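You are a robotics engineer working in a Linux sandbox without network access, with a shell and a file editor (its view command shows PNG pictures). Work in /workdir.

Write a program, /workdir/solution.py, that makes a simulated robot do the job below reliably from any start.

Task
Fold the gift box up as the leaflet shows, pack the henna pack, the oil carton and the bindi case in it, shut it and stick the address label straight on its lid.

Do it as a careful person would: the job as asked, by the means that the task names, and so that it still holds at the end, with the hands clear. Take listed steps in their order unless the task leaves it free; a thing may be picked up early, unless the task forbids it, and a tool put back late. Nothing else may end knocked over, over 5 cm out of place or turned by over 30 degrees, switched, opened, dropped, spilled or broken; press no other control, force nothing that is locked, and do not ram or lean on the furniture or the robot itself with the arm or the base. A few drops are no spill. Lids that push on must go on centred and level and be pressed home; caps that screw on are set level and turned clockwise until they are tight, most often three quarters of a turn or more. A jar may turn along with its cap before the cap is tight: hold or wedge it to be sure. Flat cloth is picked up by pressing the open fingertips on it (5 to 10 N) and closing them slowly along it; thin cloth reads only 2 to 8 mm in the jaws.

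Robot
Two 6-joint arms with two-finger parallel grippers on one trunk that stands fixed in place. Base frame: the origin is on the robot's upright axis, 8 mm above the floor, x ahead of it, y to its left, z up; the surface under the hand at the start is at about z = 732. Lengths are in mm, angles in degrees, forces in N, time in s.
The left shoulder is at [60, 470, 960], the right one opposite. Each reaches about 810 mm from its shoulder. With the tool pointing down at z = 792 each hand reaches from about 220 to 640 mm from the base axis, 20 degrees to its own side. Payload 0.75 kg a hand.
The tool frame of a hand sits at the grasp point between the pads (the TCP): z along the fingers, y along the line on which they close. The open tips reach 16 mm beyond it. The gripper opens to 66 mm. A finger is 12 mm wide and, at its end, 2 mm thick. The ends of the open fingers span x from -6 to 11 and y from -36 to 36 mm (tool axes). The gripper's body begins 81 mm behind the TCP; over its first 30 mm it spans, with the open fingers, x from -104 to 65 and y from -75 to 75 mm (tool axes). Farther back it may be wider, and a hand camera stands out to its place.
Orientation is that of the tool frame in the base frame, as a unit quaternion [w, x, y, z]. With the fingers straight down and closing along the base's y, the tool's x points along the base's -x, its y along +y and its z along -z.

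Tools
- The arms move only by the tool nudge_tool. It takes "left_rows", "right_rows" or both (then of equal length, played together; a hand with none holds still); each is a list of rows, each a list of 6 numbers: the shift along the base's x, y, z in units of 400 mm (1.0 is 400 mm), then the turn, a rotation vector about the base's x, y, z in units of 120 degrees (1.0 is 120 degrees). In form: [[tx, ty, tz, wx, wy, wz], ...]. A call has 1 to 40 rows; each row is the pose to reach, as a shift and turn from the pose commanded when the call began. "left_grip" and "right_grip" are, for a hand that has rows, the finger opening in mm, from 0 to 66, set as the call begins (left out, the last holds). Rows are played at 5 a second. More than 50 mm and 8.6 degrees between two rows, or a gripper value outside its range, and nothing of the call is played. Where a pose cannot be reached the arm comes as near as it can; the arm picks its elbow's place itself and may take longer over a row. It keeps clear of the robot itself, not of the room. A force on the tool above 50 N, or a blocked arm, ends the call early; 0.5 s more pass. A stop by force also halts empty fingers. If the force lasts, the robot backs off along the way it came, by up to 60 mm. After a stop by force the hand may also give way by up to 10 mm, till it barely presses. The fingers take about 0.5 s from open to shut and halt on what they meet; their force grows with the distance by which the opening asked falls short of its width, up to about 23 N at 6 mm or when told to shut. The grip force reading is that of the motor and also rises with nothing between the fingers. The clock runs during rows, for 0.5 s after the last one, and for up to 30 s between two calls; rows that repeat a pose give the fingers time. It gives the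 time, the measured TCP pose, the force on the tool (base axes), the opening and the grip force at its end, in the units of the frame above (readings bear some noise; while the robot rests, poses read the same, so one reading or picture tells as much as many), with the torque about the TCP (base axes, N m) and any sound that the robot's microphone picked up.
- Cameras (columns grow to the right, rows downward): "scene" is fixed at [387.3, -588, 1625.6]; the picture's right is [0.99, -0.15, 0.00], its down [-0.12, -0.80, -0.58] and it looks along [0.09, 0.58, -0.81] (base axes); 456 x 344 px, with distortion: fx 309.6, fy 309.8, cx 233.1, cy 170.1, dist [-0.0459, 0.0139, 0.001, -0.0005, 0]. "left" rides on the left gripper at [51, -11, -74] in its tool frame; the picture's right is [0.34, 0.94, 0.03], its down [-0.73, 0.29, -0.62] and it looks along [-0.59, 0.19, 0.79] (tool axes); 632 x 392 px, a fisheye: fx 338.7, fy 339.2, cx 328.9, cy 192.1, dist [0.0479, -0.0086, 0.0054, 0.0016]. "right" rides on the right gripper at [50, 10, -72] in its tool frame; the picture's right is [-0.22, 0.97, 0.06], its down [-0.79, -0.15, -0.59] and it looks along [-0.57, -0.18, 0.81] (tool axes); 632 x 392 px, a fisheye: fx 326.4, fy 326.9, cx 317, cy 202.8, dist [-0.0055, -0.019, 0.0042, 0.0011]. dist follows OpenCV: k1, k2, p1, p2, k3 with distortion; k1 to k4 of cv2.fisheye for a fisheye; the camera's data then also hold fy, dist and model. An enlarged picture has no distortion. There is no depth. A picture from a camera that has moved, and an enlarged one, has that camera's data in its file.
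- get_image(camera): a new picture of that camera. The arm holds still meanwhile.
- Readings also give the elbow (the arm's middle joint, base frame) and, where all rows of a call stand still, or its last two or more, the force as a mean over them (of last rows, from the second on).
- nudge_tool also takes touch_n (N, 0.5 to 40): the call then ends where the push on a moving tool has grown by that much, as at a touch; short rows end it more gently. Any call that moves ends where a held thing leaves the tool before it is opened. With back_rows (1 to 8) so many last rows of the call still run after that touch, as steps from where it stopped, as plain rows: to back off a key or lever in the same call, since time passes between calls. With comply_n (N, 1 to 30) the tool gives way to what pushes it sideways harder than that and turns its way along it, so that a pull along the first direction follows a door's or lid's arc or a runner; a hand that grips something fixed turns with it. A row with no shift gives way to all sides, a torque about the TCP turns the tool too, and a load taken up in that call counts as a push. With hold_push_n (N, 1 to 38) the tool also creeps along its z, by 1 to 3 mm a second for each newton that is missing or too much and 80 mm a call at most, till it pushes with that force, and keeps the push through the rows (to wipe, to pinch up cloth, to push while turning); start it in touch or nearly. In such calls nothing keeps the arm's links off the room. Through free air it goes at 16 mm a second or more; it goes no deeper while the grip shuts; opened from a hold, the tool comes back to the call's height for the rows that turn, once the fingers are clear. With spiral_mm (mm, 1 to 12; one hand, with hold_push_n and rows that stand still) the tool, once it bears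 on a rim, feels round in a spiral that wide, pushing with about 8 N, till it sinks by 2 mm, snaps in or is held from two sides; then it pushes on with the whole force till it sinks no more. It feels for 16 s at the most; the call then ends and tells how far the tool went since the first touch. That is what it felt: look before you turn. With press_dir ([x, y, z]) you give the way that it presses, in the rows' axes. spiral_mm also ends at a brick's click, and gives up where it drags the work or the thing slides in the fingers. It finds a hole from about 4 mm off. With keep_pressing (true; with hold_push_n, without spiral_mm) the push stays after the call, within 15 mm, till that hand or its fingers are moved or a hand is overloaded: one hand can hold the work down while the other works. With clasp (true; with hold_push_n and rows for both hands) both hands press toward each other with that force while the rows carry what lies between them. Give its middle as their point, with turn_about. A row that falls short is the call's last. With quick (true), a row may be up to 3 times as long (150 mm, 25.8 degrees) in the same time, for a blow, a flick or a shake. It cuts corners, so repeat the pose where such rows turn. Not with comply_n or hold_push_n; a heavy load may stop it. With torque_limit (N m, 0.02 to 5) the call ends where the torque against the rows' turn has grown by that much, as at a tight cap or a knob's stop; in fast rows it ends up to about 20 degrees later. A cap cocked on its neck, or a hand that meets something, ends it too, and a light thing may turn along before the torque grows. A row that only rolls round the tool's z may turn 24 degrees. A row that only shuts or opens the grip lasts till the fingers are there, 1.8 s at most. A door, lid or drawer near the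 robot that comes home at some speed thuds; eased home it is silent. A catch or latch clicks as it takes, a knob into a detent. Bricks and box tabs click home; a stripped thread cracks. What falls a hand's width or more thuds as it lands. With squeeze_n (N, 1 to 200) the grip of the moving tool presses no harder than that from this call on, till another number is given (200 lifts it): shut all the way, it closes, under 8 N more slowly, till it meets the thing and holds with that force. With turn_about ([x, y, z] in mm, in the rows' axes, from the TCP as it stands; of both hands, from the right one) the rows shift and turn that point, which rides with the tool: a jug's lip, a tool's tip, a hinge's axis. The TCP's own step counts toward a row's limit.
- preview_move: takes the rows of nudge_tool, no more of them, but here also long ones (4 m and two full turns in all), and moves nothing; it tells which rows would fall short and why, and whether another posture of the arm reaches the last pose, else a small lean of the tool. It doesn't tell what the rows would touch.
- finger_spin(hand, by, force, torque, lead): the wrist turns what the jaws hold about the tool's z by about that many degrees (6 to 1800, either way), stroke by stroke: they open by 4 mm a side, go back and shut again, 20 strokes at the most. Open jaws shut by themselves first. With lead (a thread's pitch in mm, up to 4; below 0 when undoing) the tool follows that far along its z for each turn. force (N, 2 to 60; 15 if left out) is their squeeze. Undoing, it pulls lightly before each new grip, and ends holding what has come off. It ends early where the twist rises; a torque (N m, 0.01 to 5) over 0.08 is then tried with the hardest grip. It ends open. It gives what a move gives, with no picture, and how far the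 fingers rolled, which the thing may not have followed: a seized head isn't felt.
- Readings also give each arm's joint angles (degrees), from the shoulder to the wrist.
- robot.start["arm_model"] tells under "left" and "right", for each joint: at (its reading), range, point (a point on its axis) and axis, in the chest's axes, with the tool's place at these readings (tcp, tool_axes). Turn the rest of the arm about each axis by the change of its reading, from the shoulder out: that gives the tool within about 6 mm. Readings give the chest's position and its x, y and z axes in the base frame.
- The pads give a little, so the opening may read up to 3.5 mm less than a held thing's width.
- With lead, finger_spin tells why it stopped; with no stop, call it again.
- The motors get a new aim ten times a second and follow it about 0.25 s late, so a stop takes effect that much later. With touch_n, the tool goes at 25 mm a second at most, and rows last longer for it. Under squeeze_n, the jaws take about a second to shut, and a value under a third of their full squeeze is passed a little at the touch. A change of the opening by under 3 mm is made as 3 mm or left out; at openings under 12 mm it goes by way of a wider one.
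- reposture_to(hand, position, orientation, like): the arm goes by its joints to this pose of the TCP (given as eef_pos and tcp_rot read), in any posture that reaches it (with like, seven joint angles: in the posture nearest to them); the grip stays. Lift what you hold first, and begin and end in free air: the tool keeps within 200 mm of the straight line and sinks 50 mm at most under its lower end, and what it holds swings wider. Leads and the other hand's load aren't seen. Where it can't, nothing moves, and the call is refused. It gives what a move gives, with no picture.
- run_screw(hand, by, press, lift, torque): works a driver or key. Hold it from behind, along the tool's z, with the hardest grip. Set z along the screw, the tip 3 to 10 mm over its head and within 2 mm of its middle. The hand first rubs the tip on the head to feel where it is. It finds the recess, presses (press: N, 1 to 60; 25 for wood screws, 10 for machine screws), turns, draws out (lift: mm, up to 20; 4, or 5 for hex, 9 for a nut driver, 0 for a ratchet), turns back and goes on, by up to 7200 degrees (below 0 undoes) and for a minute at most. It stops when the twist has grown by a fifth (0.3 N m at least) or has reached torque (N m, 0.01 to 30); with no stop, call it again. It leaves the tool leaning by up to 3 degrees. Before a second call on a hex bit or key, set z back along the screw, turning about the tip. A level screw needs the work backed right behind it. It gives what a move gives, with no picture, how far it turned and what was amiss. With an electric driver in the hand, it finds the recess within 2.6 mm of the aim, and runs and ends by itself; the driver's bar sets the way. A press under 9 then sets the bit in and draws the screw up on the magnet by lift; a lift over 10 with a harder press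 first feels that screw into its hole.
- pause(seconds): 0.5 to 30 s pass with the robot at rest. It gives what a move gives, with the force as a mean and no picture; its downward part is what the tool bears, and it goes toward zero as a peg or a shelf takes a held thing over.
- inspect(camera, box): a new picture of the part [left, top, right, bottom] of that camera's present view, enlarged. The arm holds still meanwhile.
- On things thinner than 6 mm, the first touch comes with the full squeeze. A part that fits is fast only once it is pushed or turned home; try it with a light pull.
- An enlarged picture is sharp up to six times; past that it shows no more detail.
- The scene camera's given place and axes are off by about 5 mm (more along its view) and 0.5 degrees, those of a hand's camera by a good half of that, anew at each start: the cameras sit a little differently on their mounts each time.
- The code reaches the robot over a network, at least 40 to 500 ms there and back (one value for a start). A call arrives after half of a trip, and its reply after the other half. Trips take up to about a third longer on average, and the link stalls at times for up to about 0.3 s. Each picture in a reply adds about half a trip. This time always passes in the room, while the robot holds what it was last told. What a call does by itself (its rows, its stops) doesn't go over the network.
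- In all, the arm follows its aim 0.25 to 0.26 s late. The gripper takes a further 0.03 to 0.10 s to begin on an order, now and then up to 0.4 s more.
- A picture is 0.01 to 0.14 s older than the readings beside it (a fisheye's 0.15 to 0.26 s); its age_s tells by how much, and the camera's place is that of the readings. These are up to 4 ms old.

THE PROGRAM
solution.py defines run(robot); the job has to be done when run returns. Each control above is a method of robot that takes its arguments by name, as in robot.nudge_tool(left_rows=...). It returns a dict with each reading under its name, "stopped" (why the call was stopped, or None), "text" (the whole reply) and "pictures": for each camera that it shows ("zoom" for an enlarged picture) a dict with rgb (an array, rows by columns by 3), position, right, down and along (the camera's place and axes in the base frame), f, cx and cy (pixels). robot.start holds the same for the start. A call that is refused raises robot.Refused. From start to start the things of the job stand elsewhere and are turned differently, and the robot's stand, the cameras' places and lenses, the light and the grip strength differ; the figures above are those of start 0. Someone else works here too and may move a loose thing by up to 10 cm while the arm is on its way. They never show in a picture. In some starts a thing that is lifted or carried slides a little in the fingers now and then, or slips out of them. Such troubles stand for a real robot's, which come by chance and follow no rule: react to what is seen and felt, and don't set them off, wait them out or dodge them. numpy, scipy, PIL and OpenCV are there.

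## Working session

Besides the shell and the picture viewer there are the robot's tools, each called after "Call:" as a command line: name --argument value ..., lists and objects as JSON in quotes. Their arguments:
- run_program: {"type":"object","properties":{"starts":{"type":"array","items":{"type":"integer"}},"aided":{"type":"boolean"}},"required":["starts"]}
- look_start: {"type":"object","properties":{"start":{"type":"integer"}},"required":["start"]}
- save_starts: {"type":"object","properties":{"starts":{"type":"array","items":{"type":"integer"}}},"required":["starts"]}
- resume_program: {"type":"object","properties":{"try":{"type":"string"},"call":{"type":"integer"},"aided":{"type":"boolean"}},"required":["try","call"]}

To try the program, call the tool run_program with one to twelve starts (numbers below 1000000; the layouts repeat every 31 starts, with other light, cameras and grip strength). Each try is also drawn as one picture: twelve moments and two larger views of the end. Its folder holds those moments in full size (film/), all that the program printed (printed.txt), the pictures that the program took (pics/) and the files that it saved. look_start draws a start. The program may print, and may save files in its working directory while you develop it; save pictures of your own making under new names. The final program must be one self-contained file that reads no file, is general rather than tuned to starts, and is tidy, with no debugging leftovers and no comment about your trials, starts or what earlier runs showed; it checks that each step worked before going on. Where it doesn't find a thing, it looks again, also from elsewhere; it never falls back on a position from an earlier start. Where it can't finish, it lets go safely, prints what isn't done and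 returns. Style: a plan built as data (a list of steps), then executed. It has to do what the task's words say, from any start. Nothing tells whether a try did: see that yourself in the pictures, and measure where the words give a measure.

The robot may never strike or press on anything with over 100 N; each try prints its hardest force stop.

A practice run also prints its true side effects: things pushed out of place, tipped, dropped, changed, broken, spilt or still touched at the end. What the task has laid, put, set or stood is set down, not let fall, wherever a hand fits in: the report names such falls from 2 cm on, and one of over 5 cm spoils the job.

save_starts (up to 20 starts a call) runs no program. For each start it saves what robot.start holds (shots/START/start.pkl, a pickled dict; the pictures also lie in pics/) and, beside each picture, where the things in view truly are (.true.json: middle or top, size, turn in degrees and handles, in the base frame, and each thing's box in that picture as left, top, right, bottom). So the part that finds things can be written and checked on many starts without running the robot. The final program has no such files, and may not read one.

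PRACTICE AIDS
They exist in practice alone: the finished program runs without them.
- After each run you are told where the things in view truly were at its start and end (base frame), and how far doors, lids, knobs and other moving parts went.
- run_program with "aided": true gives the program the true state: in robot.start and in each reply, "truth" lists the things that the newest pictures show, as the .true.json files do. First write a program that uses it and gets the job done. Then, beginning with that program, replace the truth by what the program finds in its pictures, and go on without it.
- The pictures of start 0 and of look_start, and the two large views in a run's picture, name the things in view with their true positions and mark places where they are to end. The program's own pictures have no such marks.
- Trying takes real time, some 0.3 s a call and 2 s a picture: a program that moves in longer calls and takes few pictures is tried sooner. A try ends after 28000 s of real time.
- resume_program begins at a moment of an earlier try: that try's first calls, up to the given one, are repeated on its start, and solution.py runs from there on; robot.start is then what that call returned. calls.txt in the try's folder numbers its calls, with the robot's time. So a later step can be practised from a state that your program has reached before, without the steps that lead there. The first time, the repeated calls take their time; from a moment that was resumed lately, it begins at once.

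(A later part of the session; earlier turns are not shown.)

Call:
run_program --starts '[82,83,84,85,86,87,88,89,90,91,92,108]'

```text
start 82: the program ran to its end; ended at 1617 s after 711 calls; force stops 0; side effects: none; picture: runs/112_start82/film.png
truly, at the start (base frame, mm): gift box middle [283.0, -69.0, 744.0], turned -95.0 degrees; henna pack middle [511.0, 348.0, 759.0], turned -165.0 degrees; gift box inside top [287.0, -70.0, 745.0], turned -95.0 degrees; oil carton middle [526.0, 270.0, 761.0], turned -113.0 degrees; bindi case middle [558.0, 212.0, 759.0], turned 26.0 degrees; address label middle [262.0, -412.0, 817.0], turned -79.0 degrees; gift box front wall middle [205.0, -62.0, 744.0], turned to 0.0 degrees (shut 90.0, open 0.0); gift box left inner wall middle [299.0, 104.0, 744.0], turned to -0.0 degrees (shut 90.0, open 0.0); gift box back wall middle [361.0, -76.0, 744.0], turned to -0.0 degrees (shut 90.0, open 0.0); gift box left wall top middle [296.0, 75.0, 744.0], turned to -0.0 degrees (shut 90.0, open 0.0); gift box right outer wall middle [273.0, -184.0, 744.0], turned to -0.0 degrees (shut 90.0, open 0.0); gift box right front ear middle [197.0, -169.0, 744.0], turned to -0.0 degrees (shut 90.0, open 0.0); gift box left outer wall middle [293.0, 45.0, 744.0], turned to -0.0 degrees (shut 90.0, open 0.0); gift box right back ear middle [349.0, -183.0, 744.0], turned to 0.0 degrees (shut 90.0, open 0.0); gift box right wall top middle [270.0, -214.0, 744.0], turned to -0.0 degrees (shut 90.0, open 0.0); gift box left front ear middle [216.0, 44.0, 744.0], turned to -0.0 degrees (shut 90.0, open 0.0)
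truly, at the end (base frame, mm): address label middle [393.0, 13.0, 796.0], turned -99.0 degrees; label feeder middle [305.0, -404.0, 780.0], turned -79.0 degrees; gift board middle [538.0, 265.0, 746.0], turned 5.0 degrees; gift box left wall top middle [401.0, 94.0, 796.0], turned to 94.2 degrees (shut 90.0, open 0.0); gift box left outer wall middle [401.0, 97.0, 770.0], turned to 89.5 degrees (shut 90.0, open 0.0); gift box right wall top middle [376.0, -74.0, 796.0], turned to 94.8 degrees (shut 90.0, open 0.0); gift box left inner wall middle [400.0, 90.0, 770.0], turned to 85.0 degrees (shut 90.0, open 0.0); gift box right outer wall middle [376.0, -78.0, 770.0], turned to 89.5 degrees (shut 90.0, open 0.0); gift box right inner wall middle [377.0, -71.0, 770.0], turned to 84.4 degrees (shut 90.0, open 0.0); gift box right lid wing middle [378.0, -67.0, 775.0], turned to 88.8 degrees (shut 90.0, open 0.0); gift box lid middle [389.0, 10.0, 794.0], turned to 91.5 degrees (shut 90.0, open 0.0); gift box front wall middle [337.0, 17.0, 770.0], turned to 89.3 degrees (shut 90.0, open 0.0); gift box tuck flap middle [340.0, 17.0, 769.0], turned to 88.0 degrees (shut 90.0, open 0.0)
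truly, parts that move: gift box front wall turns from 90 (shut) to 0 (open) degrees: 0 at the start, 0 to 136.7 on the way, 89.3 at the end; gift box left inner wall turns from 90 (shut) to 0 (open) degrees: -0 at the start, -0 to 111.7 on the way, 85 at the end; gift box back wall turns from 90 (shut) to 0 (open) degrees: -0 at the start, -0 to 110.4 on the way, 91.2 at the end; gift box left wall top turns from 90 (shut) to 0 (open) degrees: -0 at the start, -0.6 to 99.3 on the way, 94.2 at the end; gift box right outer wall turns from 90 (shut) to 0 (open) degrees: -0 at the start, -0 to 91.8 on the way, 89.5 at the end; gift box right front ear turns from 90 (shut) to 0 (open) degrees: -0 at the start, -4.4 to 156.4 on the way, 89.4 at the end; gift box left outer wall turns from 90 (shut) to 0 (open) degrees: -0 at the start, -0.1 to 90.5 on the way, 89.5 at the end; gift box right back ear turns from 90 (shut) to 0 (open) degrees: 0 at the start, -1 to 154.1 on the way, 89.4 at the end
The box is folded, packed, shut and labelled.

start 83: the program ran to its end; ended at 1583 s after 685 calls; force stops 0; side effects: none; picture: runs/112_start83/film.png
truly, at the start (base frame, mm): gift box middle [277.0, -88.0, 736.0], turned -84.0 degrees; henna pack middle [551.0, 151.0, 751.0], turned -156.0 degrees; gift box inside top [281.0, -88.0, 737.0], turned -84.0 degrees; oil carton middle [528.0, 231.0, 754.0], turned 140.0 degrees; bindi case middle [493.0, 317.0, 751.0], turned 6.0 degrees; address label middle [264.0, -469.0, 810.0], turned -81.0 degrees; gift box right outer wall middle [290.0, -203.0, 736.0], turned to -0.0 degrees (shut 90.0, open 0.0); gift box right back ear middle [365.0, -186.0, 736.0], turned to 0.0 degrees (shut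 90.0, open 0.0); gift box right wall top middle [294.0, -232.0, 736.0], turned to -0.0 degrees (shut 90.0, open 0.0); gift box left inner wall middle [258.0, 85.0, 736.0], turned to -0.0 degrees (shut 90.0, open 0.0); gift box back wall middle [355.0, -80.0, 736.0], turned to -0.0 degrees (shut 90.0, open 0.0); gift box right inner wall middle [297.0, -261.0, 736.0], turned to -0.0 degrees (shut 90.0, open 0.0); gift box right front ear middle [213.0, -203.0, 736.0], turned to -0.0 degrees (shut 90.0, open 0.0); gift box left wall top middle [261.0, 56.0, 736.0], turned to -0.0 degrees (shut 90.0, open 0.0); gift box right lid wing middle [442.0, -166.0, 736.0], turned to 0.0 degrees (shut 90.0, open 0.0); gift box left back ear middle [342.0, 27.0, 736.0], turned to 0.0 degrees (shut 90.0, open 0.0)
truly, at the end (base frame, mm): gift box middle [387.0, 1.0, 736.0], turned -93.0 degrees; address label middle [389.0, 2.0, 788.0], turned -93.0 degrees; label feeder middle [340.0, -455.0, 772.0], turned -71.0 degrees; gift board middle [524.0, 221.0, 739.0], turned -164.0 degrees; gift box right wall top middle [383.0, -84.0, 789.0], turned to 91.2 degrees (shut 90.0, open 0.0); gift box left wall top middle [391.0, 86.0, 789.0], turned to 91.4 degrees (shut 90.0, open 0.0); gift box right outer wall middle [383.0, -88.0, 763.0], turned to 89.5 degrees (shut 90.0, open 0.0); gift box left outer wall middle [392.0, 89.0, 763.0], turned to 89.5 degrees (shut 90.0, open 0.0); gift box right front ear middle [353.0, -83.0, 761.0], turned to 89.4 degrees (shut 90.0, open 0.0); gift box right inner wall middle [383.0, -81.0, 763.0], turned to 88.0 degrees (shut 90.0, open 0.0); gift box right lid wing middle [384.0, -77.0, 767.0], turned to 88.8 degrees (shut 90.0, open 0.0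); gift box left inner wall middle [391.0, 82.0, 763.0], turned to 87.8 degrees (shut 90.0, open 0.0); gift box lid middle [388.0, 1.0, 787.0], turned to 91.5 degrees (shut 90.0, open 0.0)
truly, parts that move: gift box right outer wall turns from 90 (shut) to 0 (open) degrees: -0 at the start, -0 to 91.6 on the way, 89.5 at the end; gift box right back ear turns from 90 (shut) to 0 (open) degrees: 0 at the start, -1.1 to 153.6 on the way, 89.4 at the end; gift box right wall top turns from 90 (shut) to 0 (open) degrees: -0 at the start, -0 to 98.3 on the way, 91.2 at the end; gift box left inner wall turns from 90 (shut) to 0 (open) degrees: -0 at the start, -0 to 112 on the way, 87.8 at the end; gift box back wall turns from 90 (shut) to 0 (open) degrees: -0 at the start, -0 to 109.5 on the way, 91.2 at the end; gift box right inner wall turns from 90 (shut) to 0 (open) degrees: -0 at the start, -0.1 to 111.9 on the way, 88 at the end; gift box right front ear turns from 90 (shut) to 0 (open) degrees: -0 at the start, -4.2 to 155.7 on the way, 89.4 at the end; gift box left wall top turns from 90 (shut) to 0 (open) degrees: -0 at the start, -0.6 to 98.8 on the way, 91.4 at the end
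The box is folded, packed, shut and labelled.

start 84: the program ran to its end; ended at 1447 s after 673 calls; force stops 0; side effects: none; picture: runs/112_start84/film.png
truly, at the start (base frame, mm): gift box middle [338.0, -18.0, 745.0], turned -87.0 degrees; henna pack middle [448.0, 392.0, 761.0], turned -153.0 degrees; gift box inside top [342.0, -17.0, 747.0], turned -87.0 degrees; oil carton middle [503.0, 326.0, 763.0], turned 128.0 degrees; bindi case middle [537.0, 249.0, 761.0], turned -19.0 degrees; address label middle [366.0, -395.0, 819.0], turned -92.0 degrees; gift box front wall middle [261.0, -21.0, 745.0], turned to 0.0 degrees (shut 90.0, open 0.0); gift box right front ear middle [267.0, -128.0, 745.0], turned to -0.0 degrees (shut 90.0, open 0.0); gift box right outer wall middle [344.0, -132.0, 745.0], turned to -0.0 degrees (shut 90.0, open 0.0); gift box right wall top middle [345.0, -162.0, 745.0], turned to -0.0 degrees (shut 90.0, open 0.0); gift box left front ear middle [256.0, 86.0, 745.0], turned to -0.0 degrees (shut 90.0, open 0.0); gift box back wall middle [416.0, -14.0, 745.0], turned to -0.0 degrees (shut 90.0, open 0.0); gift box left outer wall middle [333.0, 97.0, 745.0], turned to -0.0 degrees (shut 90.0, open 0.0); gift box right back ear middle [420.0, -121.0, 745.0], turned to 0.0 degrees (shut 90.0, open 0.0); gift box right inner wall middle [346.0, -191.0, 745.0], turned to -0.0 degrees (shut 90.0, open 0.0); gift box left wall top middle [331.0, 127.0, 745.0], turned to -0.0 degrees (shut 90.0, open 0.0)
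truly, at the end (base frame, mm): address label middle [380.0, 2.0, 798.0], turned -90.0 degrees; label feeder middle [410.0, -396.0, 781.0], turned -92.0 degrees; gift board middle [493.0, 324.0, 748.0], turned 21.0 degrees; gift box right wall top middle [380.0, -81.0, 799.0], turned to 81.4 degrees (shut 90.0, open 0.0); gift box left wall top middle [379.0, 90.0, 798.0], turned to 94.7 degrees (shut 90.0, open 0.0); gift box right outer wall middle [380.0, -84.0, 772.0], turned to 89.5 degrees (shut 90.0, open 0.0); gift box left outer wall middle [379.0, 93.0, 772.0], turned to 89.5 degrees (shut 90.0, open 0.0); gift box right inner wall middle [380.0, -77.0, 774.0], turned to 97.8 degrees (shut 90.0, open 0.0); gift box right lid wing middle [380.0, -73.0, 777.0], turned to 88.8 degrees (shut 90.0, open 0.0); gift box left inner wall middle [379.0, 86.0, 772.0], turned to 84.5 degrees (shut 90.0, open 0.0); gift box lid middle [380.0, 4.0, 796.0], turned to 91.5 degrees (shut 90.0, open 0.0)
truly, parts that move: gift box front wall turns from 90 (shut) to 0 (open) degrees: 0 at the start, 0 to 135.7 on the way, 89.3 at the end; gift box right front ear turns from 90 (shut) to 0 (open) degrees: -0 at the start, -2.6 to 158.2 on the way, 89.4 at the end; gift box right outer wall turns from 90 (shut) to 0 (open) degrees: -0 at the start, -0 to 91.2 on the way, 89.5 at the end; gift box right wall top turns from 90 (shut) to 0 (open) degrees: -0 at the start, -0 to 98.5 on the way, 81.4 at the end; gift box left front ear turns from 90 (shut) to 0 (open) degrees: -0 at the start, -2.6 to 159.5 on the way, 89.4 at the end; gift box back wall turns from 90 (shut) to 0 (open) degrees: -0 at the start, -0 to 111.8 on the way, 91.2 at the end; gift box left outer wall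 turns from 90 (shut) to 0 (open) degrees: -0 at the start, -0.4 to 90.5 on the way, 89.5 at the end; gift box right back ear turns from 90 (shut) to 0 (open) degrees: 0 at the start, -1.1 to 151.7 on the way, 89.5 at the end
The box is folded, packed, shut and labelled.

start 85: the program ran to its end; ended at 1485 s after 688 calls; force stops 0; side effects: none; picture: runs/112_start85/film.png
truly, at the start (base frame, mm): gift box middle [299.0, 25.0, 747.0], turned -91.0 degrees; henna pack middle [538.0, 309.0, 761.0], turned 143.0 degrees; gift box inside top [303.0, 25.0, 748.0], turned -91.0 degrees; oil carton middle [456.0, 299.0, 764.0], turned 128.0 degrees; bindi case middle [379.0, 245.0, 762.0], turned -65.0 degrees; address label middle [371.0, -414.0, 820.0], turned -90.0 degrees; gift box left inner wall middle [300.0, 199.0, 747.0], turned to -0.0 degrees (shut 90.0, open 0.0); gift box left wall top middle [300.0, 170.0, 747.0], turned to -0.0 degrees (shut 90.0, open 0.0); gift box left outer wall middle [300.0, 140.0, 747.0], turned to -0.0 degrees (shut 90.0, open 0.0); gift box left back ear middle [376.0, 131.0, 747.0], turned to 0.0 degrees (shut 90.0, open 0.0); gift box right outer wall middle [298.0, -90.0, 747.0], turned to -0.0 degrees (shut 90.0, open 0.0); gift board middle [465.0, 277.0, 749.0], turned -72.0 degrees; gift box right front ear middle [221.0, -82.0, 747.0], turned to -0.0 degrees (shut 90.0, open 0.0); gift box right wall top middle [297.0, -120.0, 747.0], turned to -0.0 degrees (shut 90.0, open 0.0); gift box right inner wall middle [297.0, -149.0, 747.0], turned to -0.0 degrees (shut 90.0, open 0.0); gift box right back ear middle [374.0, -83.0, 747.0], turned to 0.0 degrees (shut 90.0, open 0.0)
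truly, at the end (base frame, mm): address label middle [394.0, -4.0, 799.0], turned -92.0 degrees; label feeder middle [415.0, -414.0, 783.0], turned -90.0 degrees; gift board middle [465.0, 278.0, 749.0], turned -73.0 degrees; gift box right wall top middle [391.0, -89.0, 799.0], turned to 94.9 degrees (shut 90.0, open 0.0); gift box left wall top middle [396.0, 81.0, 799.0], turned to 92.1 degrees (shut 90.0, open 0.0); gift box right outer wall middle [390.0, -92.0, 773.0], turned to 89.5 degrees (shut 90.0, open 0.0); gift box left outer wall middle [396.0, 85.0, 773.0], turned to 89.5 degrees (shut 90.0, open 0.0); gift box right inner wall middle [391.0, -85.0, 773.0], turned to 84.3 degrees (shut 90.0, open 0.0); gift box right lid wing middle [391.0, -81.0, 778.0], turned to 88.8 degrees (shut 90.0, open 0.0); gift box left inner wall middle [396.0, 78.0, 774.0], turned to 87.1 degrees (shut 90.0, open 0.0); gift box lid middle [394.0, -4.0, 797.0], turned to 91.5 degrees (shut 90.0, open 0.0)
truly, parts that move: gift box left inner wall turns from 90 (shut) to 0 (open) degrees: -0 at the start, -0 to 108.7 on the way, 87.1 at the end; gift box left wall top turns from 90 (shut) to 0 (open) degrees: -0 at the start, -0.6 to 99.6 on the way, 92.1 at the end; gift box left outer wall turns from 90 (shut) to 0 (open) degrees: -0 at the start, -0 to 90.5 on the way, 89.5 at the end; gift box left back ear turns from 90 (shut) to 0 (open) degrees: 0 at the start, -3.2 to 156.5 on the way, 89.4 at the end; gift box right outer wall turns from 90 (shut) to 0 (open) degrees: -0 at the start, -0.7 to 91.2 on the way, 89.5 at the end; gift box right front ear turns from 90 (shut) to 0 (open) degrees: -0 at the start, -5 to 153 on the way, 89.4 at the end; gift box right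 wall top turns from 90 (shut) to 0 (open) degrees: -0 at the start, -0.1 to 99.1 on the way, 94.9 at the end; gift box right inner wall turns from 90 (shut) to 0 (open) degrees: -0 at the start, -0.1 to 114.3 on the way, 84.3 at the end
The box is folded, packed, shut and labelled.

start 86: the program ran to its end; ended at 1775 s after 723 calls; force stops 0; side effects: none; picture: runs/112_start86/film.png
truly, at the start (base frame, mm): gift box middle [281.0, 26.0, 737.0], turned -84.0 degrees; henna pack middle [400.0, 221.0, 753.0], turned -1.0 degrees; gift box inside top [285.0, 27.0, 739.0], turned -84.0 degrees; oil carton middle [405.0, 306.0, 755.0], turned -24.0 degrees; bindi case middle [411.0, 382.0, 752.0], turned -44.0 degrees; address label middle [243.0, -374.0, 811.0], turned -79.0 degrees; gift box right outer wall middle [292.0, -88.0, 737.0], turned to -0.0 degrees (shut 90.0, open 0.0); gift box right wall top middle [295.0, -118.0, 737.0], turned to -0.0 degrees (shut 90.0, open 0.0); gift box right front ear middle [215.0, -88.0, 737.0], turned to -0.0 degrees (shut 90.0, open 0.0); gift box right back ear middle [367.0, -73.0, 737.0], turned to 0.0 degrees (shut 90.0, open 0.0); gift box right inner wall middle [298.0, -147.0, 737.0], turned to -0.0 degrees (shut 90.0, open 0.0); gift box left inner wall middle [264.0, 199.0, 737.0], turned to -0.0 degrees (shut 90.0, open 0.0); gift box front wall middle [203.0, 19.0, 737.0], turned to 0.0 degrees (shut 90.0, open 0.0); gift board middle [403.0, 321.0, 740.0], turned -175.0 degrees; gift box back wall middle [358.0, 34.0, 737.0], turned to -0.0 degrees (shut 90.0, open 0.0); gift box left wall top middle [267.0, 170.0, 737.0], turned to -0.0 degrees (shut 90.0, open 0.0)
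truly, at the end (base frame, mm): address label middle [378.0, 7.0, 790.0], turned -90.0 degrees; label feeder middle [316.0, -357.0, 773.0], turned -69.0 degrees; gift board middle [432.0, 327.0, 740.0], turned -164.0 degrees; gift box left wall top middle [379.0, 91.0, 790.0], turned to 94.8 degrees (shut 90.0, open 0.0); gift box right wall top middle [378.0, -79.0, 790.0], turned to 94.9 degrees (shut 90.0, open 0.0); gift box left outer wall middle [379.0, 95.0, 764.0], turned to 89.5 degrees (shut 90.0, open 0.0); gift box left inner wall middle [379.0, 87.0, 764.0], turned to 84.4 degrees (shut 90.0, open 0.0); gift box right outer wall middle [378.0, -83.0, 764.0], turned to 89.5 degrees (shut 90.0, open 0.0); gift box right inner wall middle [378.0, -75.0, 764.0], turned to 84.4 degrees (shut 90.0, open 0.0); gift box right lid wing middle [379.0, -71.0, 769.0], turned to 89.4 degrees (shut 90.0, open 0.0); gift box lid middle [379.0, 6.0, 788.0], turned to 91.5 degrees (shut 90.0, open 0.0)
truly, parts that move: gift box right outer wall turns from 90 (shut) to 0 (open) degrees: -0 at the start, -0 to 91.8 on the way, 89.5 at the end; gift box right wall top turns from 90 (shut) to 0 (open) degrees: -0 at the start, -0 to 98.3 on the way, 94.9 at the end; gift box right front ear turns from 90 (shut) to 0 (open) degrees: -0 at the start, -8 to 155.3 on the way, 89.4 at the end; gift box right back ear turns from 90 (shut) to 0 (open) degrees: 0 at the start, -1 to 156.1 on the way, 89.4 at the end; gift box right inner wall turns from 90 (shut) to 0 (open) degrees: -0 at the start, -0 to 110.6 on the way, 84.4 at the end; gift box left inner wall turns from 90 (shut) to 0 (open) degrees: -0 at the start, -0 to 110.7 on the way, 84.4 at the end; gift box front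 wall turns from 90 (shut) to 0 (open) degrees: 0 at the start, 0 to 138.5 on the way, 89.3 at the end; gift box back wall turns from 90 (shut) to 0 (open) degrees: -0 at the start, -0 to 110 on the way, 91.2 at the end
The box is folded, packed, shut and labelled.

start 87: the program ran to its end; ended at 1540 s after 723 calls; force stops 0; side effects: none; picture: runs/112_start87/film.png
truly, at the start (base frame, mm): gift box middle [395.0, 28.0, 737.0], turned -70.0 degrees; henna pack middle [385.0, 317.0, 752.0], turned 1.0 degrees; gift box inside top [399.0, 29.0, 739.0], turned -70.0 degrees; oil carton middle [388.0, 394.0, 754.0], turned 112.0 degrees; bindi case middle [410.0, 483.0, 751.0], turned -5.0 degrees; address label middle [478.0, -308.0, 811.0], turned -66.0 degrees; gift box front wall middle [322.0, 1.0, 737.0], turned to 0.0 degrees (shut 90.0, open 0.0); gift box left front ear middle [286.0, 102.0, 737.0], turned to -0.0 degrees (shut 90.0, open 0.0); gift box right front ear middle [360.0, -99.0, 737.0], turned to -0.0 degrees (shut 90.0, open 0.0); gift box left outer wall middle [355.0, 136.0, 737.0], turned to -0.0 degrees (shut 90.0, open 0.0); gift box left wall top middle [345.0, 164.0, 737.0], turned to -0.0 degrees (shut 90.0, open 0.0); gift box right outer wall middle [435.0, -80.0, 737.0], turned to -0.0 degrees (shut 90.0, open 0.0); gift box left inner wall middle [335.0, 191.0, 737.0], turned to -0.0 degrees (shut 90.0, open 0.0); gift box back wall middle [468.0, 55.0, 737.0], turned to -0.0 degrees (shut 90.0, open 0.0); gift box left back ear middle [430.0, 155.0, 737.0], turned to 0.0 degrees (shut 90.0, open 0.0); gift box right wall top middle [445.0, -108.0, 737.0], turned to -0.0 degrees (shut 90.0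, open 0.0)
truly, at the end (base frame, mm): gift box inside top [378.0, -5.0, 739.0], turned -90.0 degrees; address label middle [373.0, -6.0, 789.0], turned -91.0 degrees; gift board middle [397.0, 401.0, 739.0], turned 169.0 degrees; label feeder middle [518.0, -290.0, 773.0], turned -66.0 degrees; gift box right wall top middle [374.0, -90.0, 790.0], turned to 90.9 degrees (shut 90.0, open 0.0); gift box left wall top middle [374.0, 80.0, 790.0], turned to 94.2 degrees (shut 90.0, open 0.0); gift box right outer wall middle [374.0, -94.0, 764.0], turned to 89.5 degrees (shut 90.0, open 0.0); gift box right inner wall middle [374.0, -87.0, 764.0], turned to 88.3 degrees (shut 90.0, open 0.0); gift box left outer wall middle [374.0, 83.0, 764.0], turned to 89.5 degrees (shut 90.0, open 0.0); gift box left inner wall middle [374.0, 76.0, 764.0], turned to 85.0 degrees (shut 90.0, open 0.0); gift box left lid wing middle [374.0, 72.0, 769.0], turned to 88.8 degrees (shut 90.0, open 0.0); gift box lid middle [374.0, -5.0, 788.0], turned to 91.5 degrees (shut 90.0, open 0.0)
truly, parts that move: gift box front wall turns from 90 (shut) to 0 (open) degrees: 0 at the start, 0 to 137.6 on the way, 89.3 at the end; gift box left front ear turns from 90 (shut) to 0 (open) degrees: -0 at the start, -6.2 to 159.2 on the way, 89.6 at the end; gift box right front ear turns from 90 (shut) to 0 (open) degrees: -0 at the start, -6.2 to 161.1 on the way, 89.4 at the end; gift box left outer wall turns from 90 (shut) to 0 (open) degrees: -0 at the start, -0 to 90.5 on the way, 89.5 at the end; gift box left wall top turns from 90 (shut) to 0 (open) degrees: -0 at the start, -0.3 to 98.5 on the way, 94.2 at the end; gift box right outer wall turns from 90 (shut) to 0 (open) degrees: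 -0 at the start, -0.2 to 91.4 on the way, 89.5 at the end; gift box left inner wall turns from 90 (shut) to 0 (open) degrees: -0 at the start, -0.2 to 111.4 on the way, 85 at the end; gift box back wall turns from 90 (shut) to 0 (open) degrees: -0 at the start, -0 to 108.4 on the way, 91.2 at the end
The box is folded, packed, shut and labelled.

start 88: the program ran to its end; ended at 1808 s after 741 calls; force stops 0; side effects: none; picture: runs/112_start88/film.png
truly, at the start (base frame, mm): gift box middle [333.0, -7.0, 744.0], turned -83.0 degrees; henna pack middle [343.0, 313.0, 759.0], turned -70.0 degrees; gift box inside top [337.0, -6.0, 745.0], turned -83.0 degrees; oil carton middle [418.0, 336.0, 763.0], turned -152.0 degrees; bindi case middle [521.0, 361.0, 759.0], turned -138.0 degrees; address label middle [377.0, -329.0, 818.0], turned -110.0 degrees; gift board middle [433.0, 339.0, 747.0], turned 103.0 degrees; gift box front wall middle [256.0, -17.0, 744.0], turned to 0.0 degrees (shut 90.0, open 0.0); gift box right front ear middle [271.0, -123.0, 744.0], turned to -0.0 degrees (shut 90.0, open 0.0); gift box right outer wall middle [347.0, -121.0, 744.0], turned to -0.0 degrees (shut 90.0, open 0.0); gift box back wall middle [410.0, 3.0, 744.0], turned to -0.0 degrees (shut 90.0, open 0.0); gift box right wall top middle [351.0, -150.0, 744.0], turned to -0.0 degrees (shut 90.0, open 0.0); gift box left front ear middle [243.0, 90.0, 744.0], turned to -0.0 degrees (shut 90.0, open 0.0); gift box left inner wall middle [310.0, 166.0, 744.0], turned to -0.0 degrees (shut 90.0, open 0.0); gift box left outer wall middle [318.0, 107.0, 744.0], turned to -0.0 degrees (shut 90.0, open 0.0); gift box right back ear middle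 [422.0, -103.0, 744.0], turned to 0.0 degrees (shut 90.0, open 0.0)
truly, at the end (base frame, mm): address label middle [381.0, -14.0, 796.0], turned -99.0 degrees; label feeder middle [418.0, -344.0, 780.0], turned -110.0 degrees; gift board middle [433.0, 339.0, 747.0], turned 103.0 degrees; gift box right wall top middle [366.0, -99.0, 797.0], turned to 86.6 degrees (shut 90.0, open 0.0); gift box right outer wall middle [365.0, -102.0, 771.0], turned to 89.5 degrees (shut 90.0, open 0.0); gift box right inner wall middle [366.0, -95.0, 772.0], turned to 92.6 degrees (shut 90.0, open 0.0); gift box right lid wing middle [368.0, -91.0, 776.0], turned to 88.8 degrees (shut 90.0, open 0.0); gift box left wall top middle [395.0, 69.0, 797.0], turned to 94.8 degrees (shut 90.0, open 0.0); gift box left outer wall middle [395.0, 72.0, 771.0], turned to 89.5 degrees (shut 90.0, open 0.0); gift box left inner wall middle [394.0, 65.0, 771.0], turned to 84.4 degrees (shut 90.0, open 0.0); gift box lid middle [381.0, -15.0, 795.0], turned to 91.5 degrees (shut 90.0, open 0.0); gift box back wall middle [430.0, -23.0, 771.0], turned to 91.2 degrees (shut 90.0, open 0.0); gift box front wall middle [329.0, -6.0, 770.0], turned to 89.3 degrees (shut 90.0, open 0.0); gift box tuck flap middle [332.0, -7.0, 769.0], turned to 88.0 degrees (shut 90.0, open 0.0)
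truly, parts that move: gift box front wall turns from 90 (shut) to 0 (open) degrees: 0 at the start, 0 to 137.7 on the way, 89.3 at the end; gift box right front ear turns from 90 (shut) to 0 (open) degrees: -0 at the start, -6.4 to 157.4 on the way, 89.4 at the end; gift box right outer wall turns from 90 (shut) to 0 (open) degrees: -0 at the start, -0 to 91.1 on the way, 89.5 at the end; gift box back wall turns from 90 (shut) to 0 (open) degrees: -0 at the start, -0 to 110.2 on the way, 91.2 at the end; gift box right wall top turns from 90 (shut) to 0 (open) degrees: -0 at the start, -0 to 96.4 on the way, 86.6 at the end; gift box left front ear turns from 90 (shut) to 0 (open) degrees: -0 at the start, -6.4 to 160.9 on the way, 89.4 at the end; gift box left inner wall turns from 90 (shut) to 0 (open) degrees: -0 at the start, -0 to 110.9 on the way, 84.4 at the end; gift box left outer wall turns from 90 (shut) to 0 (open) degrees: -0 at the start, -0 to 90.5 on the way, 89.5 at the end
Trouble at 'pack the oil carton': the oil carton slipped out of the fingers.
The box is folded, packed, shut and labelled.

start 89: the program ran to its end; ended at 1679 s after 756 calls; force stops 0; side effects: none; picture: runs/112_start89/film.png
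truly, at the start (base frame, mm): gift box middle [228.0, -45.0, 740.0], turned -94.0 degrees; henna pack middle [382.0, 217.0, 755.0], turned 88.0 degrees; gift box inside top [232.0, -46.0, 741.0], turned -94.0 degrees; oil carton middle [445.0, 244.0, 757.0], turned 173.0 degrees; bindi case middle [539.0, 259.0, 754.0], turned 95.0 degrees; address label middle [234.0, -447.0, 814.0], turned -121.0 degrees; gift board middle [460.0, 229.0, 742.0], turned 105.0 degrees; gift box back wall middle [306.0, -50.0, 740.0], turned to -0.0 degrees (shut 90.0, open 0.0); gift box lid middle [382.0, -55.0, 740.0], turned to -0.0 degrees (shut 90.0, open 0.0); gift box right lid wing middle [377.0, -151.0, 740.0], turned to 0.0 degrees (shut 90.0, open 0.0); gift box right back ear middle [298.0, -157.0, 740.0], turned to 0.0 degrees (shut 90.0, open 0.0); gift box tuck flap middle [455.0, -60.0, 740.0], turned to -0.0 degrees (shut 90.0, open 0.0); gift box right outer wall middle [221.0, -160.0, 740.0], turned to -0.0 degrees (shut 90.0, open 0.0); gift box left lid wing middle [389.0, 41.0, 740.0], turned to 0.0 degrees (shut 90.0, open 0.0); gift box right wall top middle [219.0, -190.0, 740.0], turned to -0.0 degrees (shut 90.0, open 0.0); gift box left back ear middle [311.0, 57.0, 740.0], turned to 0.0 degrees (shut 90.0, open 0.0)
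truly, at the end (base frame, mm): address label middle [383.0, -6.0, 793.0], turned -91.0 degrees; label feeder middle [300.0, -492.0, 776.0], turned -132.0 degrees; gift board middle [460.0, 229.0, 742.0], turned 105.0 degrees; gift box right wall top middle [383.0, -91.0, 793.0], turned to 94.8 degrees (shut 90.0, open 0.0); gift box left wall top middle [382.0, 79.0, 794.0], turned to 80.3 degrees (shut 90.0, open 0.0); gift box right outer wall middle [383.0, -95.0, 767.0], turned to 89.5 degrees (shut 90.0, open 0.0); gift box left outer wall middle [382.0, 82.0, 767.0], turned to 89.6 degrees (shut 90.0, open 0.0); gift box right inner wall middle [383.0, -88.0, 767.0], turned to 84.4 degrees (shut 90.0, open 0.0); gift box right lid wing middle [384.0, -83.0, 771.0], turned to 90.2 degrees (shut 90.0, open 0.0); gift box left inner wall middle [382.0, 75.0, 768.0], turned to 98.8 degrees (shut 90.0, open 0.0); gift box lid middle [383.0, -6.0, 791.0], turned to 91.5 degrees (shut 90.0, open 0.0)
truly, parts that move: gift box back wall turns from 90 (shut) to 0 (open) degrees: -0 at the start, -0 to 110.9 on the way, 91.1 at the end; gift box lid turns from 90 (shut) to 0 (open) degrees: -0 at the start, -2.1 to 91.5 on the way, 91.5 at the end; gift box right lid wing turns from 90 (shut) to 0 (open) degrees: 0 at the start, -0.7 to 151.4 on the way, 90.2 at the end; gift box right back ear turns from 90 (shut) to 0 (open) degrees: 0 at the start, -0.9 to 153.7 on the way, 89.4 at the end; gift box tuck flap turns from 90 (shut) to 0 (open) degrees: -0 at the start, -0 to 109 on the way, 88 at the end; gift box right outer wall turns from 90 (shut) to 0 (open) degrees: -0 at the start, -0 to 91.6 on the way, 89.5 at the end; gift box left lid wing turns from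 90 (shut) to 0 (open) degrees: 0 at the start, -19.8 to 148.5 on the way, 88.8 at the end; gift box right wall top turns from 90 (shut) to 0 (open) degrees: -0 at the start, -0.3 to 95.2 on the way, 94.8 at the end
The box is folded, packed, shut and labelled.

start 90: the program ran to its end; ended at 1599 s after 670 calls; force stops 0; side effects: none; picture: runs/112_start90/film.png
truly, at the start (base frame, mm): gift box middle [379.0, -63.0, 735.0], turned -45.0 degrees; henna pack middle [534.0, 266.0, 751.0], turned 18.0 degrees; gift box inside top [382.0, -60.0, 737.0], turned -45.0 degrees; oil carton middle [508.0, 361.0, 753.0], turned -66.0 degrees; bindi case middle [540.0, 429.0, 750.0], turned -88.0 degrees; address label middle [424.0, -343.0, 809.0], turned -92.0 degrees; gift box front wall middle [324.0, -117.0, 735.0], turned to 0.0 degrees (shut 90.0, open 0.0); gift box left front ear middle [249.0, -40.0, 735.0], turned to -0.0 degrees (shut 90.0, open 0.0); gift box right front ear middle [400.0, -193.0, 735.0], turned to -0.0 degrees (shut 90.0, open 0.0); gift box left outer wall middle [298.0, 19.0, 735.0], turned to -0.0 degrees (shut 90.0, open 0.0); gift box back wall middle [435.0, -8.0, 735.0], turned to -0.0 degrees (shut 90.0, open 0.0); gift box right outer wall middle [460.0, -144.0, 735.0], turned to -0.0 degrees (shut 90.0, open 0.0); gift box left wall top middle [277.0, 40.0, 735.0], turned to -0.0 degrees (shut 90.0, open 0.0); gift box right wall top middle [481.0, -166.0, 735.0], turned to -0.0 degrees (shut 90.0, open 0.0); gift box left back ear middle [358.0, 67.0, 735.0], turned to 0.0 degrees (shut 90.0, open 0.0); gift box right back ear middle [509.0, -85.0, 735.0], turned to 0.0 degrees (shut 90.0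, open 0.0)
truly, at the end (base frame, mm): gift box inside top [399.0, 25.0, 737.0], turned -89.0 degrees; address label middle [395.0, 22.0, 788.0], turned -89.0 degrees; label feeder middle [468.0, -344.0, 771.0], turned -92.0 degrees; gift board middle [526.0, 349.0, 738.0], turned 178.0 degrees; gift box left wall top middle [393.0, 110.0, 788.0], turned to 94.8 degrees (shut 90.0, open 0.0); gift box left outer wall middle [393.0, 113.0, 762.0], turned to 89.5 degrees (shut 90.0, open 0.0); gift box left inner wall middle [393.0, 106.0, 762.0], turned to 84.4 degrees (shut 90.0, open 0.0); gift box right wall top middle [397.0, -61.0, 788.0], turned to 92.7 degrees (shut 90.0, open 0.0); gift box right outer wall middle [397.0, -64.0, 762.0], turned to 89.5 degrees (shut 90.0, open 0.0); gift box right inner wall middle [397.0, -57.0, 762.0], turned to 86.6 degrees (shut 90.0, open 0.0); gift box lid middle [396.0, 24.0, 786.0], turned to 91.5 degrees (shut 90.0, open 0.0); gift box front wall middle [343.0, 23.0, 762.0], turned to 89.3 degrees (shut 90.0, open 0.0); gift box tuck flap middle [346.0, 23.0, 761.0], turned to 88.0 degrees (shut 90.0, open 0.0)
truly, parts that move: gift box front wall turns from 90 (shut) to 0 (open) degrees: 0 at the start, 0 to 137.1 on the way, 89.3 at the end; gift box left front ear turns from 90 (shut) to 0 (open) degrees: -0 at the start, -5.2 to 153.6 on the way, 89.4 at the end; gift box right front ear turns from 90 (shut) to 0 (open) degrees: -0 at the start, -5.2 to 162.3 on the way, 89.4 at the end; gift box left outer wall turns from 90 (shut) to 0 (open) degrees: -0 at the start, -0.1 to 90.5 on the way, 89.5 at the end; gift box back wall turns from 90 (shut) to 0 (open) degrees: -0 at the start, -0 to 108.6 on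 the way, 91.1 at the end; gift box right outer wall turns from 90 (shut) to 0 (open) degrees: -0 at the start, -0.5 to 91.7 on the way, 89.5 at the end; gift box left wall top turns from 90 (shut) to 0 (open) degrees: -0 at the start, -0.2 to 99.3 on the way, 94.8 at the end; gift box right wall top turns from 90 (shut) to 0 (open) degrees: -0 at the start, -0.6 to 98.9 on the way, 92.7 at the end
The box is folded, packed, shut and labelled.

start 91: the program ran to its end; ended at 1574 s after 698 calls; force stops 0; side effects: none; picture: runs/112_start91/film.png
truly, at the start (base frame, mm): gift box middle [298.0, 33.0, 742.0], turned -35.0 degrees; henna pack middle [384.0, 481.0, 757.0], turned 138.0 degrees; gift box inside top [300.0, 37.0, 743.0], turned -35.0 degrees; oil carton middle [340.0, 431.0, 759.0], turned 17.0 degrees; bindi case middle [290.0, 383.0, 756.0], turned -24.0 degrees; address label middle [407.0, -298.0, 815.0], turned -51.0 degrees; gift box front wall middle [253.0, -30.0, 742.0], turned to 0.0 degrees (shut 90.0, open 0.0); gift box back wall middle [343.0, 97.0, 742.0], turned to -0.0 degrees (shut 90.0, open 0.0); gift box left outer wall middle [204.0, 100.0, 742.0], turned to -0.0 degrees (shut 90.0, open 0.0); gift box right outer wall middle [392.0, -33.0, 742.0], turned to -0.0 degrees (shut 90.0, open 0.0); gift box left front ear middle [166.0, 33.0, 742.0], turned to -0.0 degrees (shut 90.0, open 0.0); gift box right front ear middle [341.0, -91.0, 742.0], turned to -0.0 degrees (shut 90.0, open 0.0); gift box left back ear middle [255.0, 158.0, 742.0], turned to 0.0 degrees (shut 90.0, open 0.0); gift box right back ear middle [430.0, 34.0, 742.0], turned to 0.0 degrees (shut 90.0, open 0.0); gift box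 left wall top middle [180.0, 117.0, 742.0], turned to -0.0 degrees (shut 90.0, open 0.0); gift box right wall top middle [416.0, -51.0, 742.0], turned to -0.0 degrees (shut 90.0, open 0.0)
truly, at the end (base frame, mm): gift box inside top [394.0, -4.0, 743.0], turned -90.0 degrees; address label middle [391.0, -7.0, 794.0], turned -89.0 degrees; gift board middle [325.0, 431.0, 744.0], turned -50.0 degrees; label feeder middle [441.0, -270.0, 778.0], turned -51.0 degrees; gift box right wall top middle [390.0, -89.0, 795.0], turned to 84.2 degrees (shut 90.0, open 0.0); gift box left wall top middle [389.0, 81.0, 794.0], turned to 94.7 degrees (shut 90.0, open 0.0); gift box left outer wall middle [389.0, 84.0, 768.0], turned to 89.5 degrees (shut 90.0, open 0.0); gift box right outer wall middle [390.0, -93.0, 768.0], turned to 89.5 degrees (shut 90.0, open 0.0); gift box right inner wall middle [390.0, -86.0, 770.0], turned to 94.9 degrees (shut 90.0, open 0.0); gift box left inner wall middle [389.0, 77.0, 768.0], turned to 84.5 degrees (shut 90.0, open 0.0); gift box right lid wing middle [391.0, -82.0, 773.0], turned to 88.8 degrees (shut 90.0, open 0.0); gift box lid middle [390.0, -4.0, 792.0], turned to 91.5 degrees (shut 90.0, open 0.0)
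truly, parts that move: gift box front wall turns from 90 (shut) to 0 (open) degrees: 0 at the start, 0 to 135.3 on the way, 89.3 at the end; gift box back wall turns from 90 (shut) to 0 (open) degrees: -0 at the start, -0 to 110.8 on the way, 91.2 at the end; gift box left outer wall turns from 90 (shut) to 0 (open) degrees: -0 at the start, -0 to 90.5 on the way, 89.5 at the end; gift box right outer wall turns from 90 (shut) to 0 (open) degrees: -0 at the start, -0.7 to 91.9 on the way, 89.5 at the end; gift box left front ear turns from 90 (shut) to 0 (open) degrees: -0 at the start, -1.9 to 158.8 on the way, 89.4 at the end; gift box right front ear turns from 90 (shut) to 0 (open) degrees: -0 at the start, -1.9 to 161.5 on the way, 89.4 at the end; gift box left back ear turns from 90 (shut) to 0 (open) degrees: 0 at the start, -1 to 150.4 on the way, 89.4 at the end; gift box right back ear turns from 90 (shut) to 0 (open) degrees: 0 at the start, -4.9 to 148.4 on the way, 89.4 at the end
The box is folded, packed, shut and labelled.

start 92: the program ran to its end; ended at 1478 s after 680 calls; force stops 0; side effects: none; picture: runs/112_start92/film.png
truly, at the start (base frame, mm): gift box middle [366.0, -70.0, 751.0], turned -100.0 degrees; henna pack middle [472.0, 287.0, 766.0], turned 14.0 degrees; gift box inside top [370.0, -71.0, 752.0], turned -100.0 degrees; oil carton middle [442.0, 353.0, 768.0], turned -123.0 degrees; bindi case middle [399.0, 449.0, 766.0], turned -83.0 degrees; address label middle [446.0, -357.0, 824.0], turned -70.0 degrees; gift box front wall middle [290.0, -57.0, 751.0], turned to 0.0 degrees (shut 90.0, open 0.0); gift box right front ear middle [273.0, -163.0, 751.0], turned to -0.0 degrees (shut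 90.0, open 0.0); gift box left front ear middle [309.0, 49.0, 751.0], turned to -0.0 degrees (shut 90.0, open 0.0); gift box right outer wall middle [347.0, -183.0, 751.0], turned to -0.0 degrees (shut 90.0, open 0.0); gift box left outer wall middle [386.0, 43.0, 751.0], turned to -0.0 degrees (shut 90.0, open 0.0); gift board middle [434.0, 364.0, 753.0], turned -164.0 degrees; gift box right wall top middle [342.0, -213.0, 751.0], turned to -0.0 degrees (shut 90.0, open 0.0); gift box back wall middle [443.0, -83.0, 751.0], turned to -0.0 degrees (shut 90.0, open 0.0); gift box left wall top middle [391.0, 73.0, 751.0], turned to -0.0 degrees (shut 90.0, open 0.0); gift box right inner wall middle [337.0, -241.0, 751.0], turned to -0.0 degrees (shut 90.0, open 0.0)
truly, at the end (base frame, mm): gift box inside top [388.0, 3.0, 752.0], turned -93.0 degrees; address label middle [386.0, 4.0, 804.0], turned -94.0 degrees; gift board middle [434.0, 364.0, 753.0], turned -164.0 degrees; label feeder middle [487.0, -342.0, 787.0], turned -70.0 degrees; gift box left wall top middle [388.0, 88.0, 804.0], turned to 90.4 degrees (shut 90.0, open 0.0); gift box right wall top middle [380.0, -82.0, 803.0], turned to 94.9 degrees (shut 90.0, open 0.0); gift box left outer wall middle [389.0, 91.0, 777.0], turned to 89.5 degrees (shut 90.0, open 0.0); gift box left inner wall middle [388.0, 84.0, 778.0], turned to 88.8 degrees (shut 90.0, open 0.0); gift box right outer wall middle [380.0, -86.0, 777.0], turned to 89.5 degrees (shut 90.0, open 0.0); gift box right inner wall middle [381.0, -79.0, 777.0], turned to 84.3 degrees (shut 90.0, open 0.0); gift box right lid wing middle [381.0, -75.0, 782.0], turned to 88.8 degrees (shut 90.0, open 0.0); gift box lid middle [385.0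, 3.0, 801.0], turned to 91.5 degrees (shut 90.0, open 0.0); gift box front wall middle [333.0, 5.0, 777.0], turned to 89.3 degrees (shut 90.0, open 0.0); gift box tuck flap middle [336.0, 5.0, 776.0], turned to 88.0 degrees (shut 90.0, open 0.0)
truly, parts that move: gift box front wall turns from 90 (shut) to 0 (open) degrees: 0 at the start, 0 to 136.2 on the way, 89.3 at the end; gift box right front ear turns from 90 (shut) to 0 (open) degrees: -0 at the start, -3.4 to 161 on the way, 89.4 at the end; gift box left front ear turns from 90 (shut) to 0 (open) degrees: -0 at the start, -3.4 to 162.1 on the way, 89.5 at the end; gift box right outer wall turns from 90 (shut) to 0 (open) degrees: -0 at the start, -0 to 91.5 on the way, 89.5 at the end; gift box left outer wall turns from 90 (shut) to 0 (open) degrees: -0 at the start, -0.1 to 90.5 on the way, 89.5 at the end; gift box right wall top turns from 90 (shut) to 0 (open) degrees: -0 at the start, -0 to 95 on the way, 94.9 at the end; gift box back wall turns from 90 (shut) to 0 (open) degrees: -0 at the start, -0 to 110.3 on the way, 91.2 at the end; gift box left wall top turns from 90 (shut) to 0 (open) degrees: -0 at the start, -0.5 to 98.5 on the way, 90.4 at the end
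The box is folded, packed, shut and labelled.

start 108: the program ran to its end; ended at 1915 s after 778 calls; force stops 0; side effects: none; picture: runs/112_start108/film.png
truly, at the start (base frame, mm): gift box middle [342.0, -157.0, 739.0], turned -71.0 degrees; henna pack middle [603.0, 229.0, 754.0], turned -87.0 degrees; gift box inside top [346.0, -155.0, 741.0], turned -71.0 degrees; oil carton middle [532.0, 176.0, 758.0], turned -164.0 degrees; bindi case middle [452.0, 160.0, 754.0], turned -164.0 degrees; address label middle [273.0, -430.0, 813.0], turned -88.0 degrees; gift box right outer wall middle [380.0, -265.0, 739.0], turned to -0.0 degrees (shut 90.0, open 0.0); gift box right wall top middle [390.0, -293.0, 739.0], turned to -0.0 degrees (shut 90.0, open 0.0); gift box right front ear middle [305.0, -283.0, 739.0], turned to -0.0 degrees (shut 90.0, open 0.0); gift box right back ear middle [450.0, -232.0, 739.0], turned to 0.0 degrees (shut 90.0, open 0.0); gift box front wall middle [269.0, -182.0, 739.0], turned to 0.0 degrees (shut 90.0, open 0.0); gift box back wall middle [416.0, -131.0, 739.0], turned to -0.0 degrees (shut 90.0, open 0.0); gift box right inner wall middle [400.0, -321.0, 739.0], turned to -0.0 degrees (shut 90.0, open 0.0); gift box right lid wing middle [520.0, -196.0, 739.0], turned to 0.0 degrees (shut 90.0, open 0.0); gift box lid middle [488.0, -105.0, 739.0], turned to -0.0 degrees (shut 90.0, open 0.0); gift box left outer wall middle [304.0, -48.0, 739.0], turned to -0.0 degrees (shut 90.0, open 0.0)
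truly, at the end (base frame, mm): address label middle [387.0, -2.0, 792.0], turned -94.0 degrees; label feeder middle [316.0, -429.0, 775.0], turned -88.0 degrees; gift box right wall top middle [382.0, -87.0, 793.0], turned to 83.2 degrees (shut 90.0, open 0.0); gift box left wall top middle [392.0, 84.0, 792.0], turned to 92.9 degrees (shut 90.0, open 0.0); gift box right outer wall middle [382.0, -90.0, 766.0], turned to 89.5 degrees (shut 90.0, open 0.0); gift board middle [535.0, 198.0, 742.0], turned -60.0 degrees; gift box left outer wall middle [392.0, 87.0, 766.0], turned to 89.5 degrees (shut 90.0, open 0.0); gift box right inner wall middle [382.0, -83.0, 767.0], turned to 96.0 degrees (shut 90.0, open 0.0); gift box right lid wing middle [383.0, -79.0, 771.0], turned to 88.8 degrees (shut 90.0, open 0.0); gift box left inner wall middle [392.0, 80.0, 766.0], turned to 86.3 degrees (shut 90.0, open 0.0); gift box lid middle [387.0, -2.0, 790.0], turned to 91.5 degrees (shut 90.0, open 0.0)
truly, parts that move: gift box right outer wall turns from 90 (shut) to 0 (open) degrees: -0 at the start, -0 to 91.6 on the way, 89.5 at the end; gift box right wall top turns from 90 (shut) to 0 (open) degrees: -0 at the start, -0 to 98.1 on the way, 83.2 at the end; gift box right front ear turns from 90 (shut) to 0 (open) degrees: -0 at the start, -3.4 to 158.9 on the way, 89.4 at the end; gift box right back ear turns from 90 (shut) to 0 (open) degrees: 0 at the start, -1 to 153.2 on the way, 89.4 at the end; gift box front wall turns from 90 (shut) to 0 (open) degrees: 0 at the start, 0 to 136.2 on the way, 89.3 at the end; gift box back wall turns from 90 (shut) to 0 (open) degrees: -0 at the start, -0.1 to 111.1 on the way, 91.2 at the end; gift box right inner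 wall turns from 90 (shut) to 0 (open) degrees: -0 at the start, -0 to 111.1 on the way, 96 at the end; gift box right lid wing turns from 90 (shut) to 0 (open) degrees: 0 at the start, -0.7 to 146.9 on the way, 88.8 at the end
Trouble at 'peel the label off its feeder': a pose was out of reach.
The box is folded, packed, shut and labelled.
```

```bash
cd /workdir; ls runs/112_start88/film; ls runs/112_start88/pics | grep png | tail -60 | tr '\n' ' '; cat mont.py
```

```text
00_0s.png
01_55s.png
02_100s.png
03_163s.png
04_268s.png
05_439s.png
06_626s.png
07_863s.png
08_1065s.png
09_1313s.png
10_1540s.png
11_1808s.png
505_right.png 509_right.png 512_left.png 515_left.png 518_left.png 521_left.png 524_left.png 527_left.png 543_left.png 544_right.png 546_right.png 549_right.png 552_left.png 555_left.png 558_left.png 561_left.png 565_left.png 568_left.png 574_right.png 584_left.png 585_right.png 587_right.png 590_right.png 594_left.png 597_left.png 600_left.png 603_left.png 606_left.png 609_left.png 615_right.png 626_left.png 627_right.png 629_right.png 634_left.png 635_right.png 637_right.png 663_left.png 664_right.png 666_right.png 683_left.png 684_right.png 686_right.png 702_left.png 703_right.png 705_right.png 725_left.png 726_right.png 728_right.png 746_left.png 747_right.png 749_right.png 755_right.png 758_right.png 771_left.png 773_left.png 791_left.png 792_right.png 794_right.png 799_left.png 803_left.png import sys
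from PIL import Image, ImageDraw
# usage: mont.py out cols scale rot files...
out,cols,w,rot=sys.argv[1],int(sys.argv[2]),int(sys.argv[3]),int(sys.argv[4]); fs=sys.argv[5:]
ims=[]
for f in fs:
    im=Image.open(f).convert('RGB')
    if rot: im=im.rotate(rot,expand=True)
    im=im.resize((w,int(im.height*w/im.width)),Image.LANCZOS)
    ImageDraw.Draw(im).text((3,3),'/'.join(f.split('/')[-3::2]),fill=(255,255,0))
    ims.append(im)
h=max(i.height for i in ims); rows=(len(ims)+cols-1)//cols
W=Image.new('RGB',(w*cols,h*rows))
for i,im in enumerate(ims): W.paste(im,(w*(i%cols),h*(i//cols)))
W.save(out)
```

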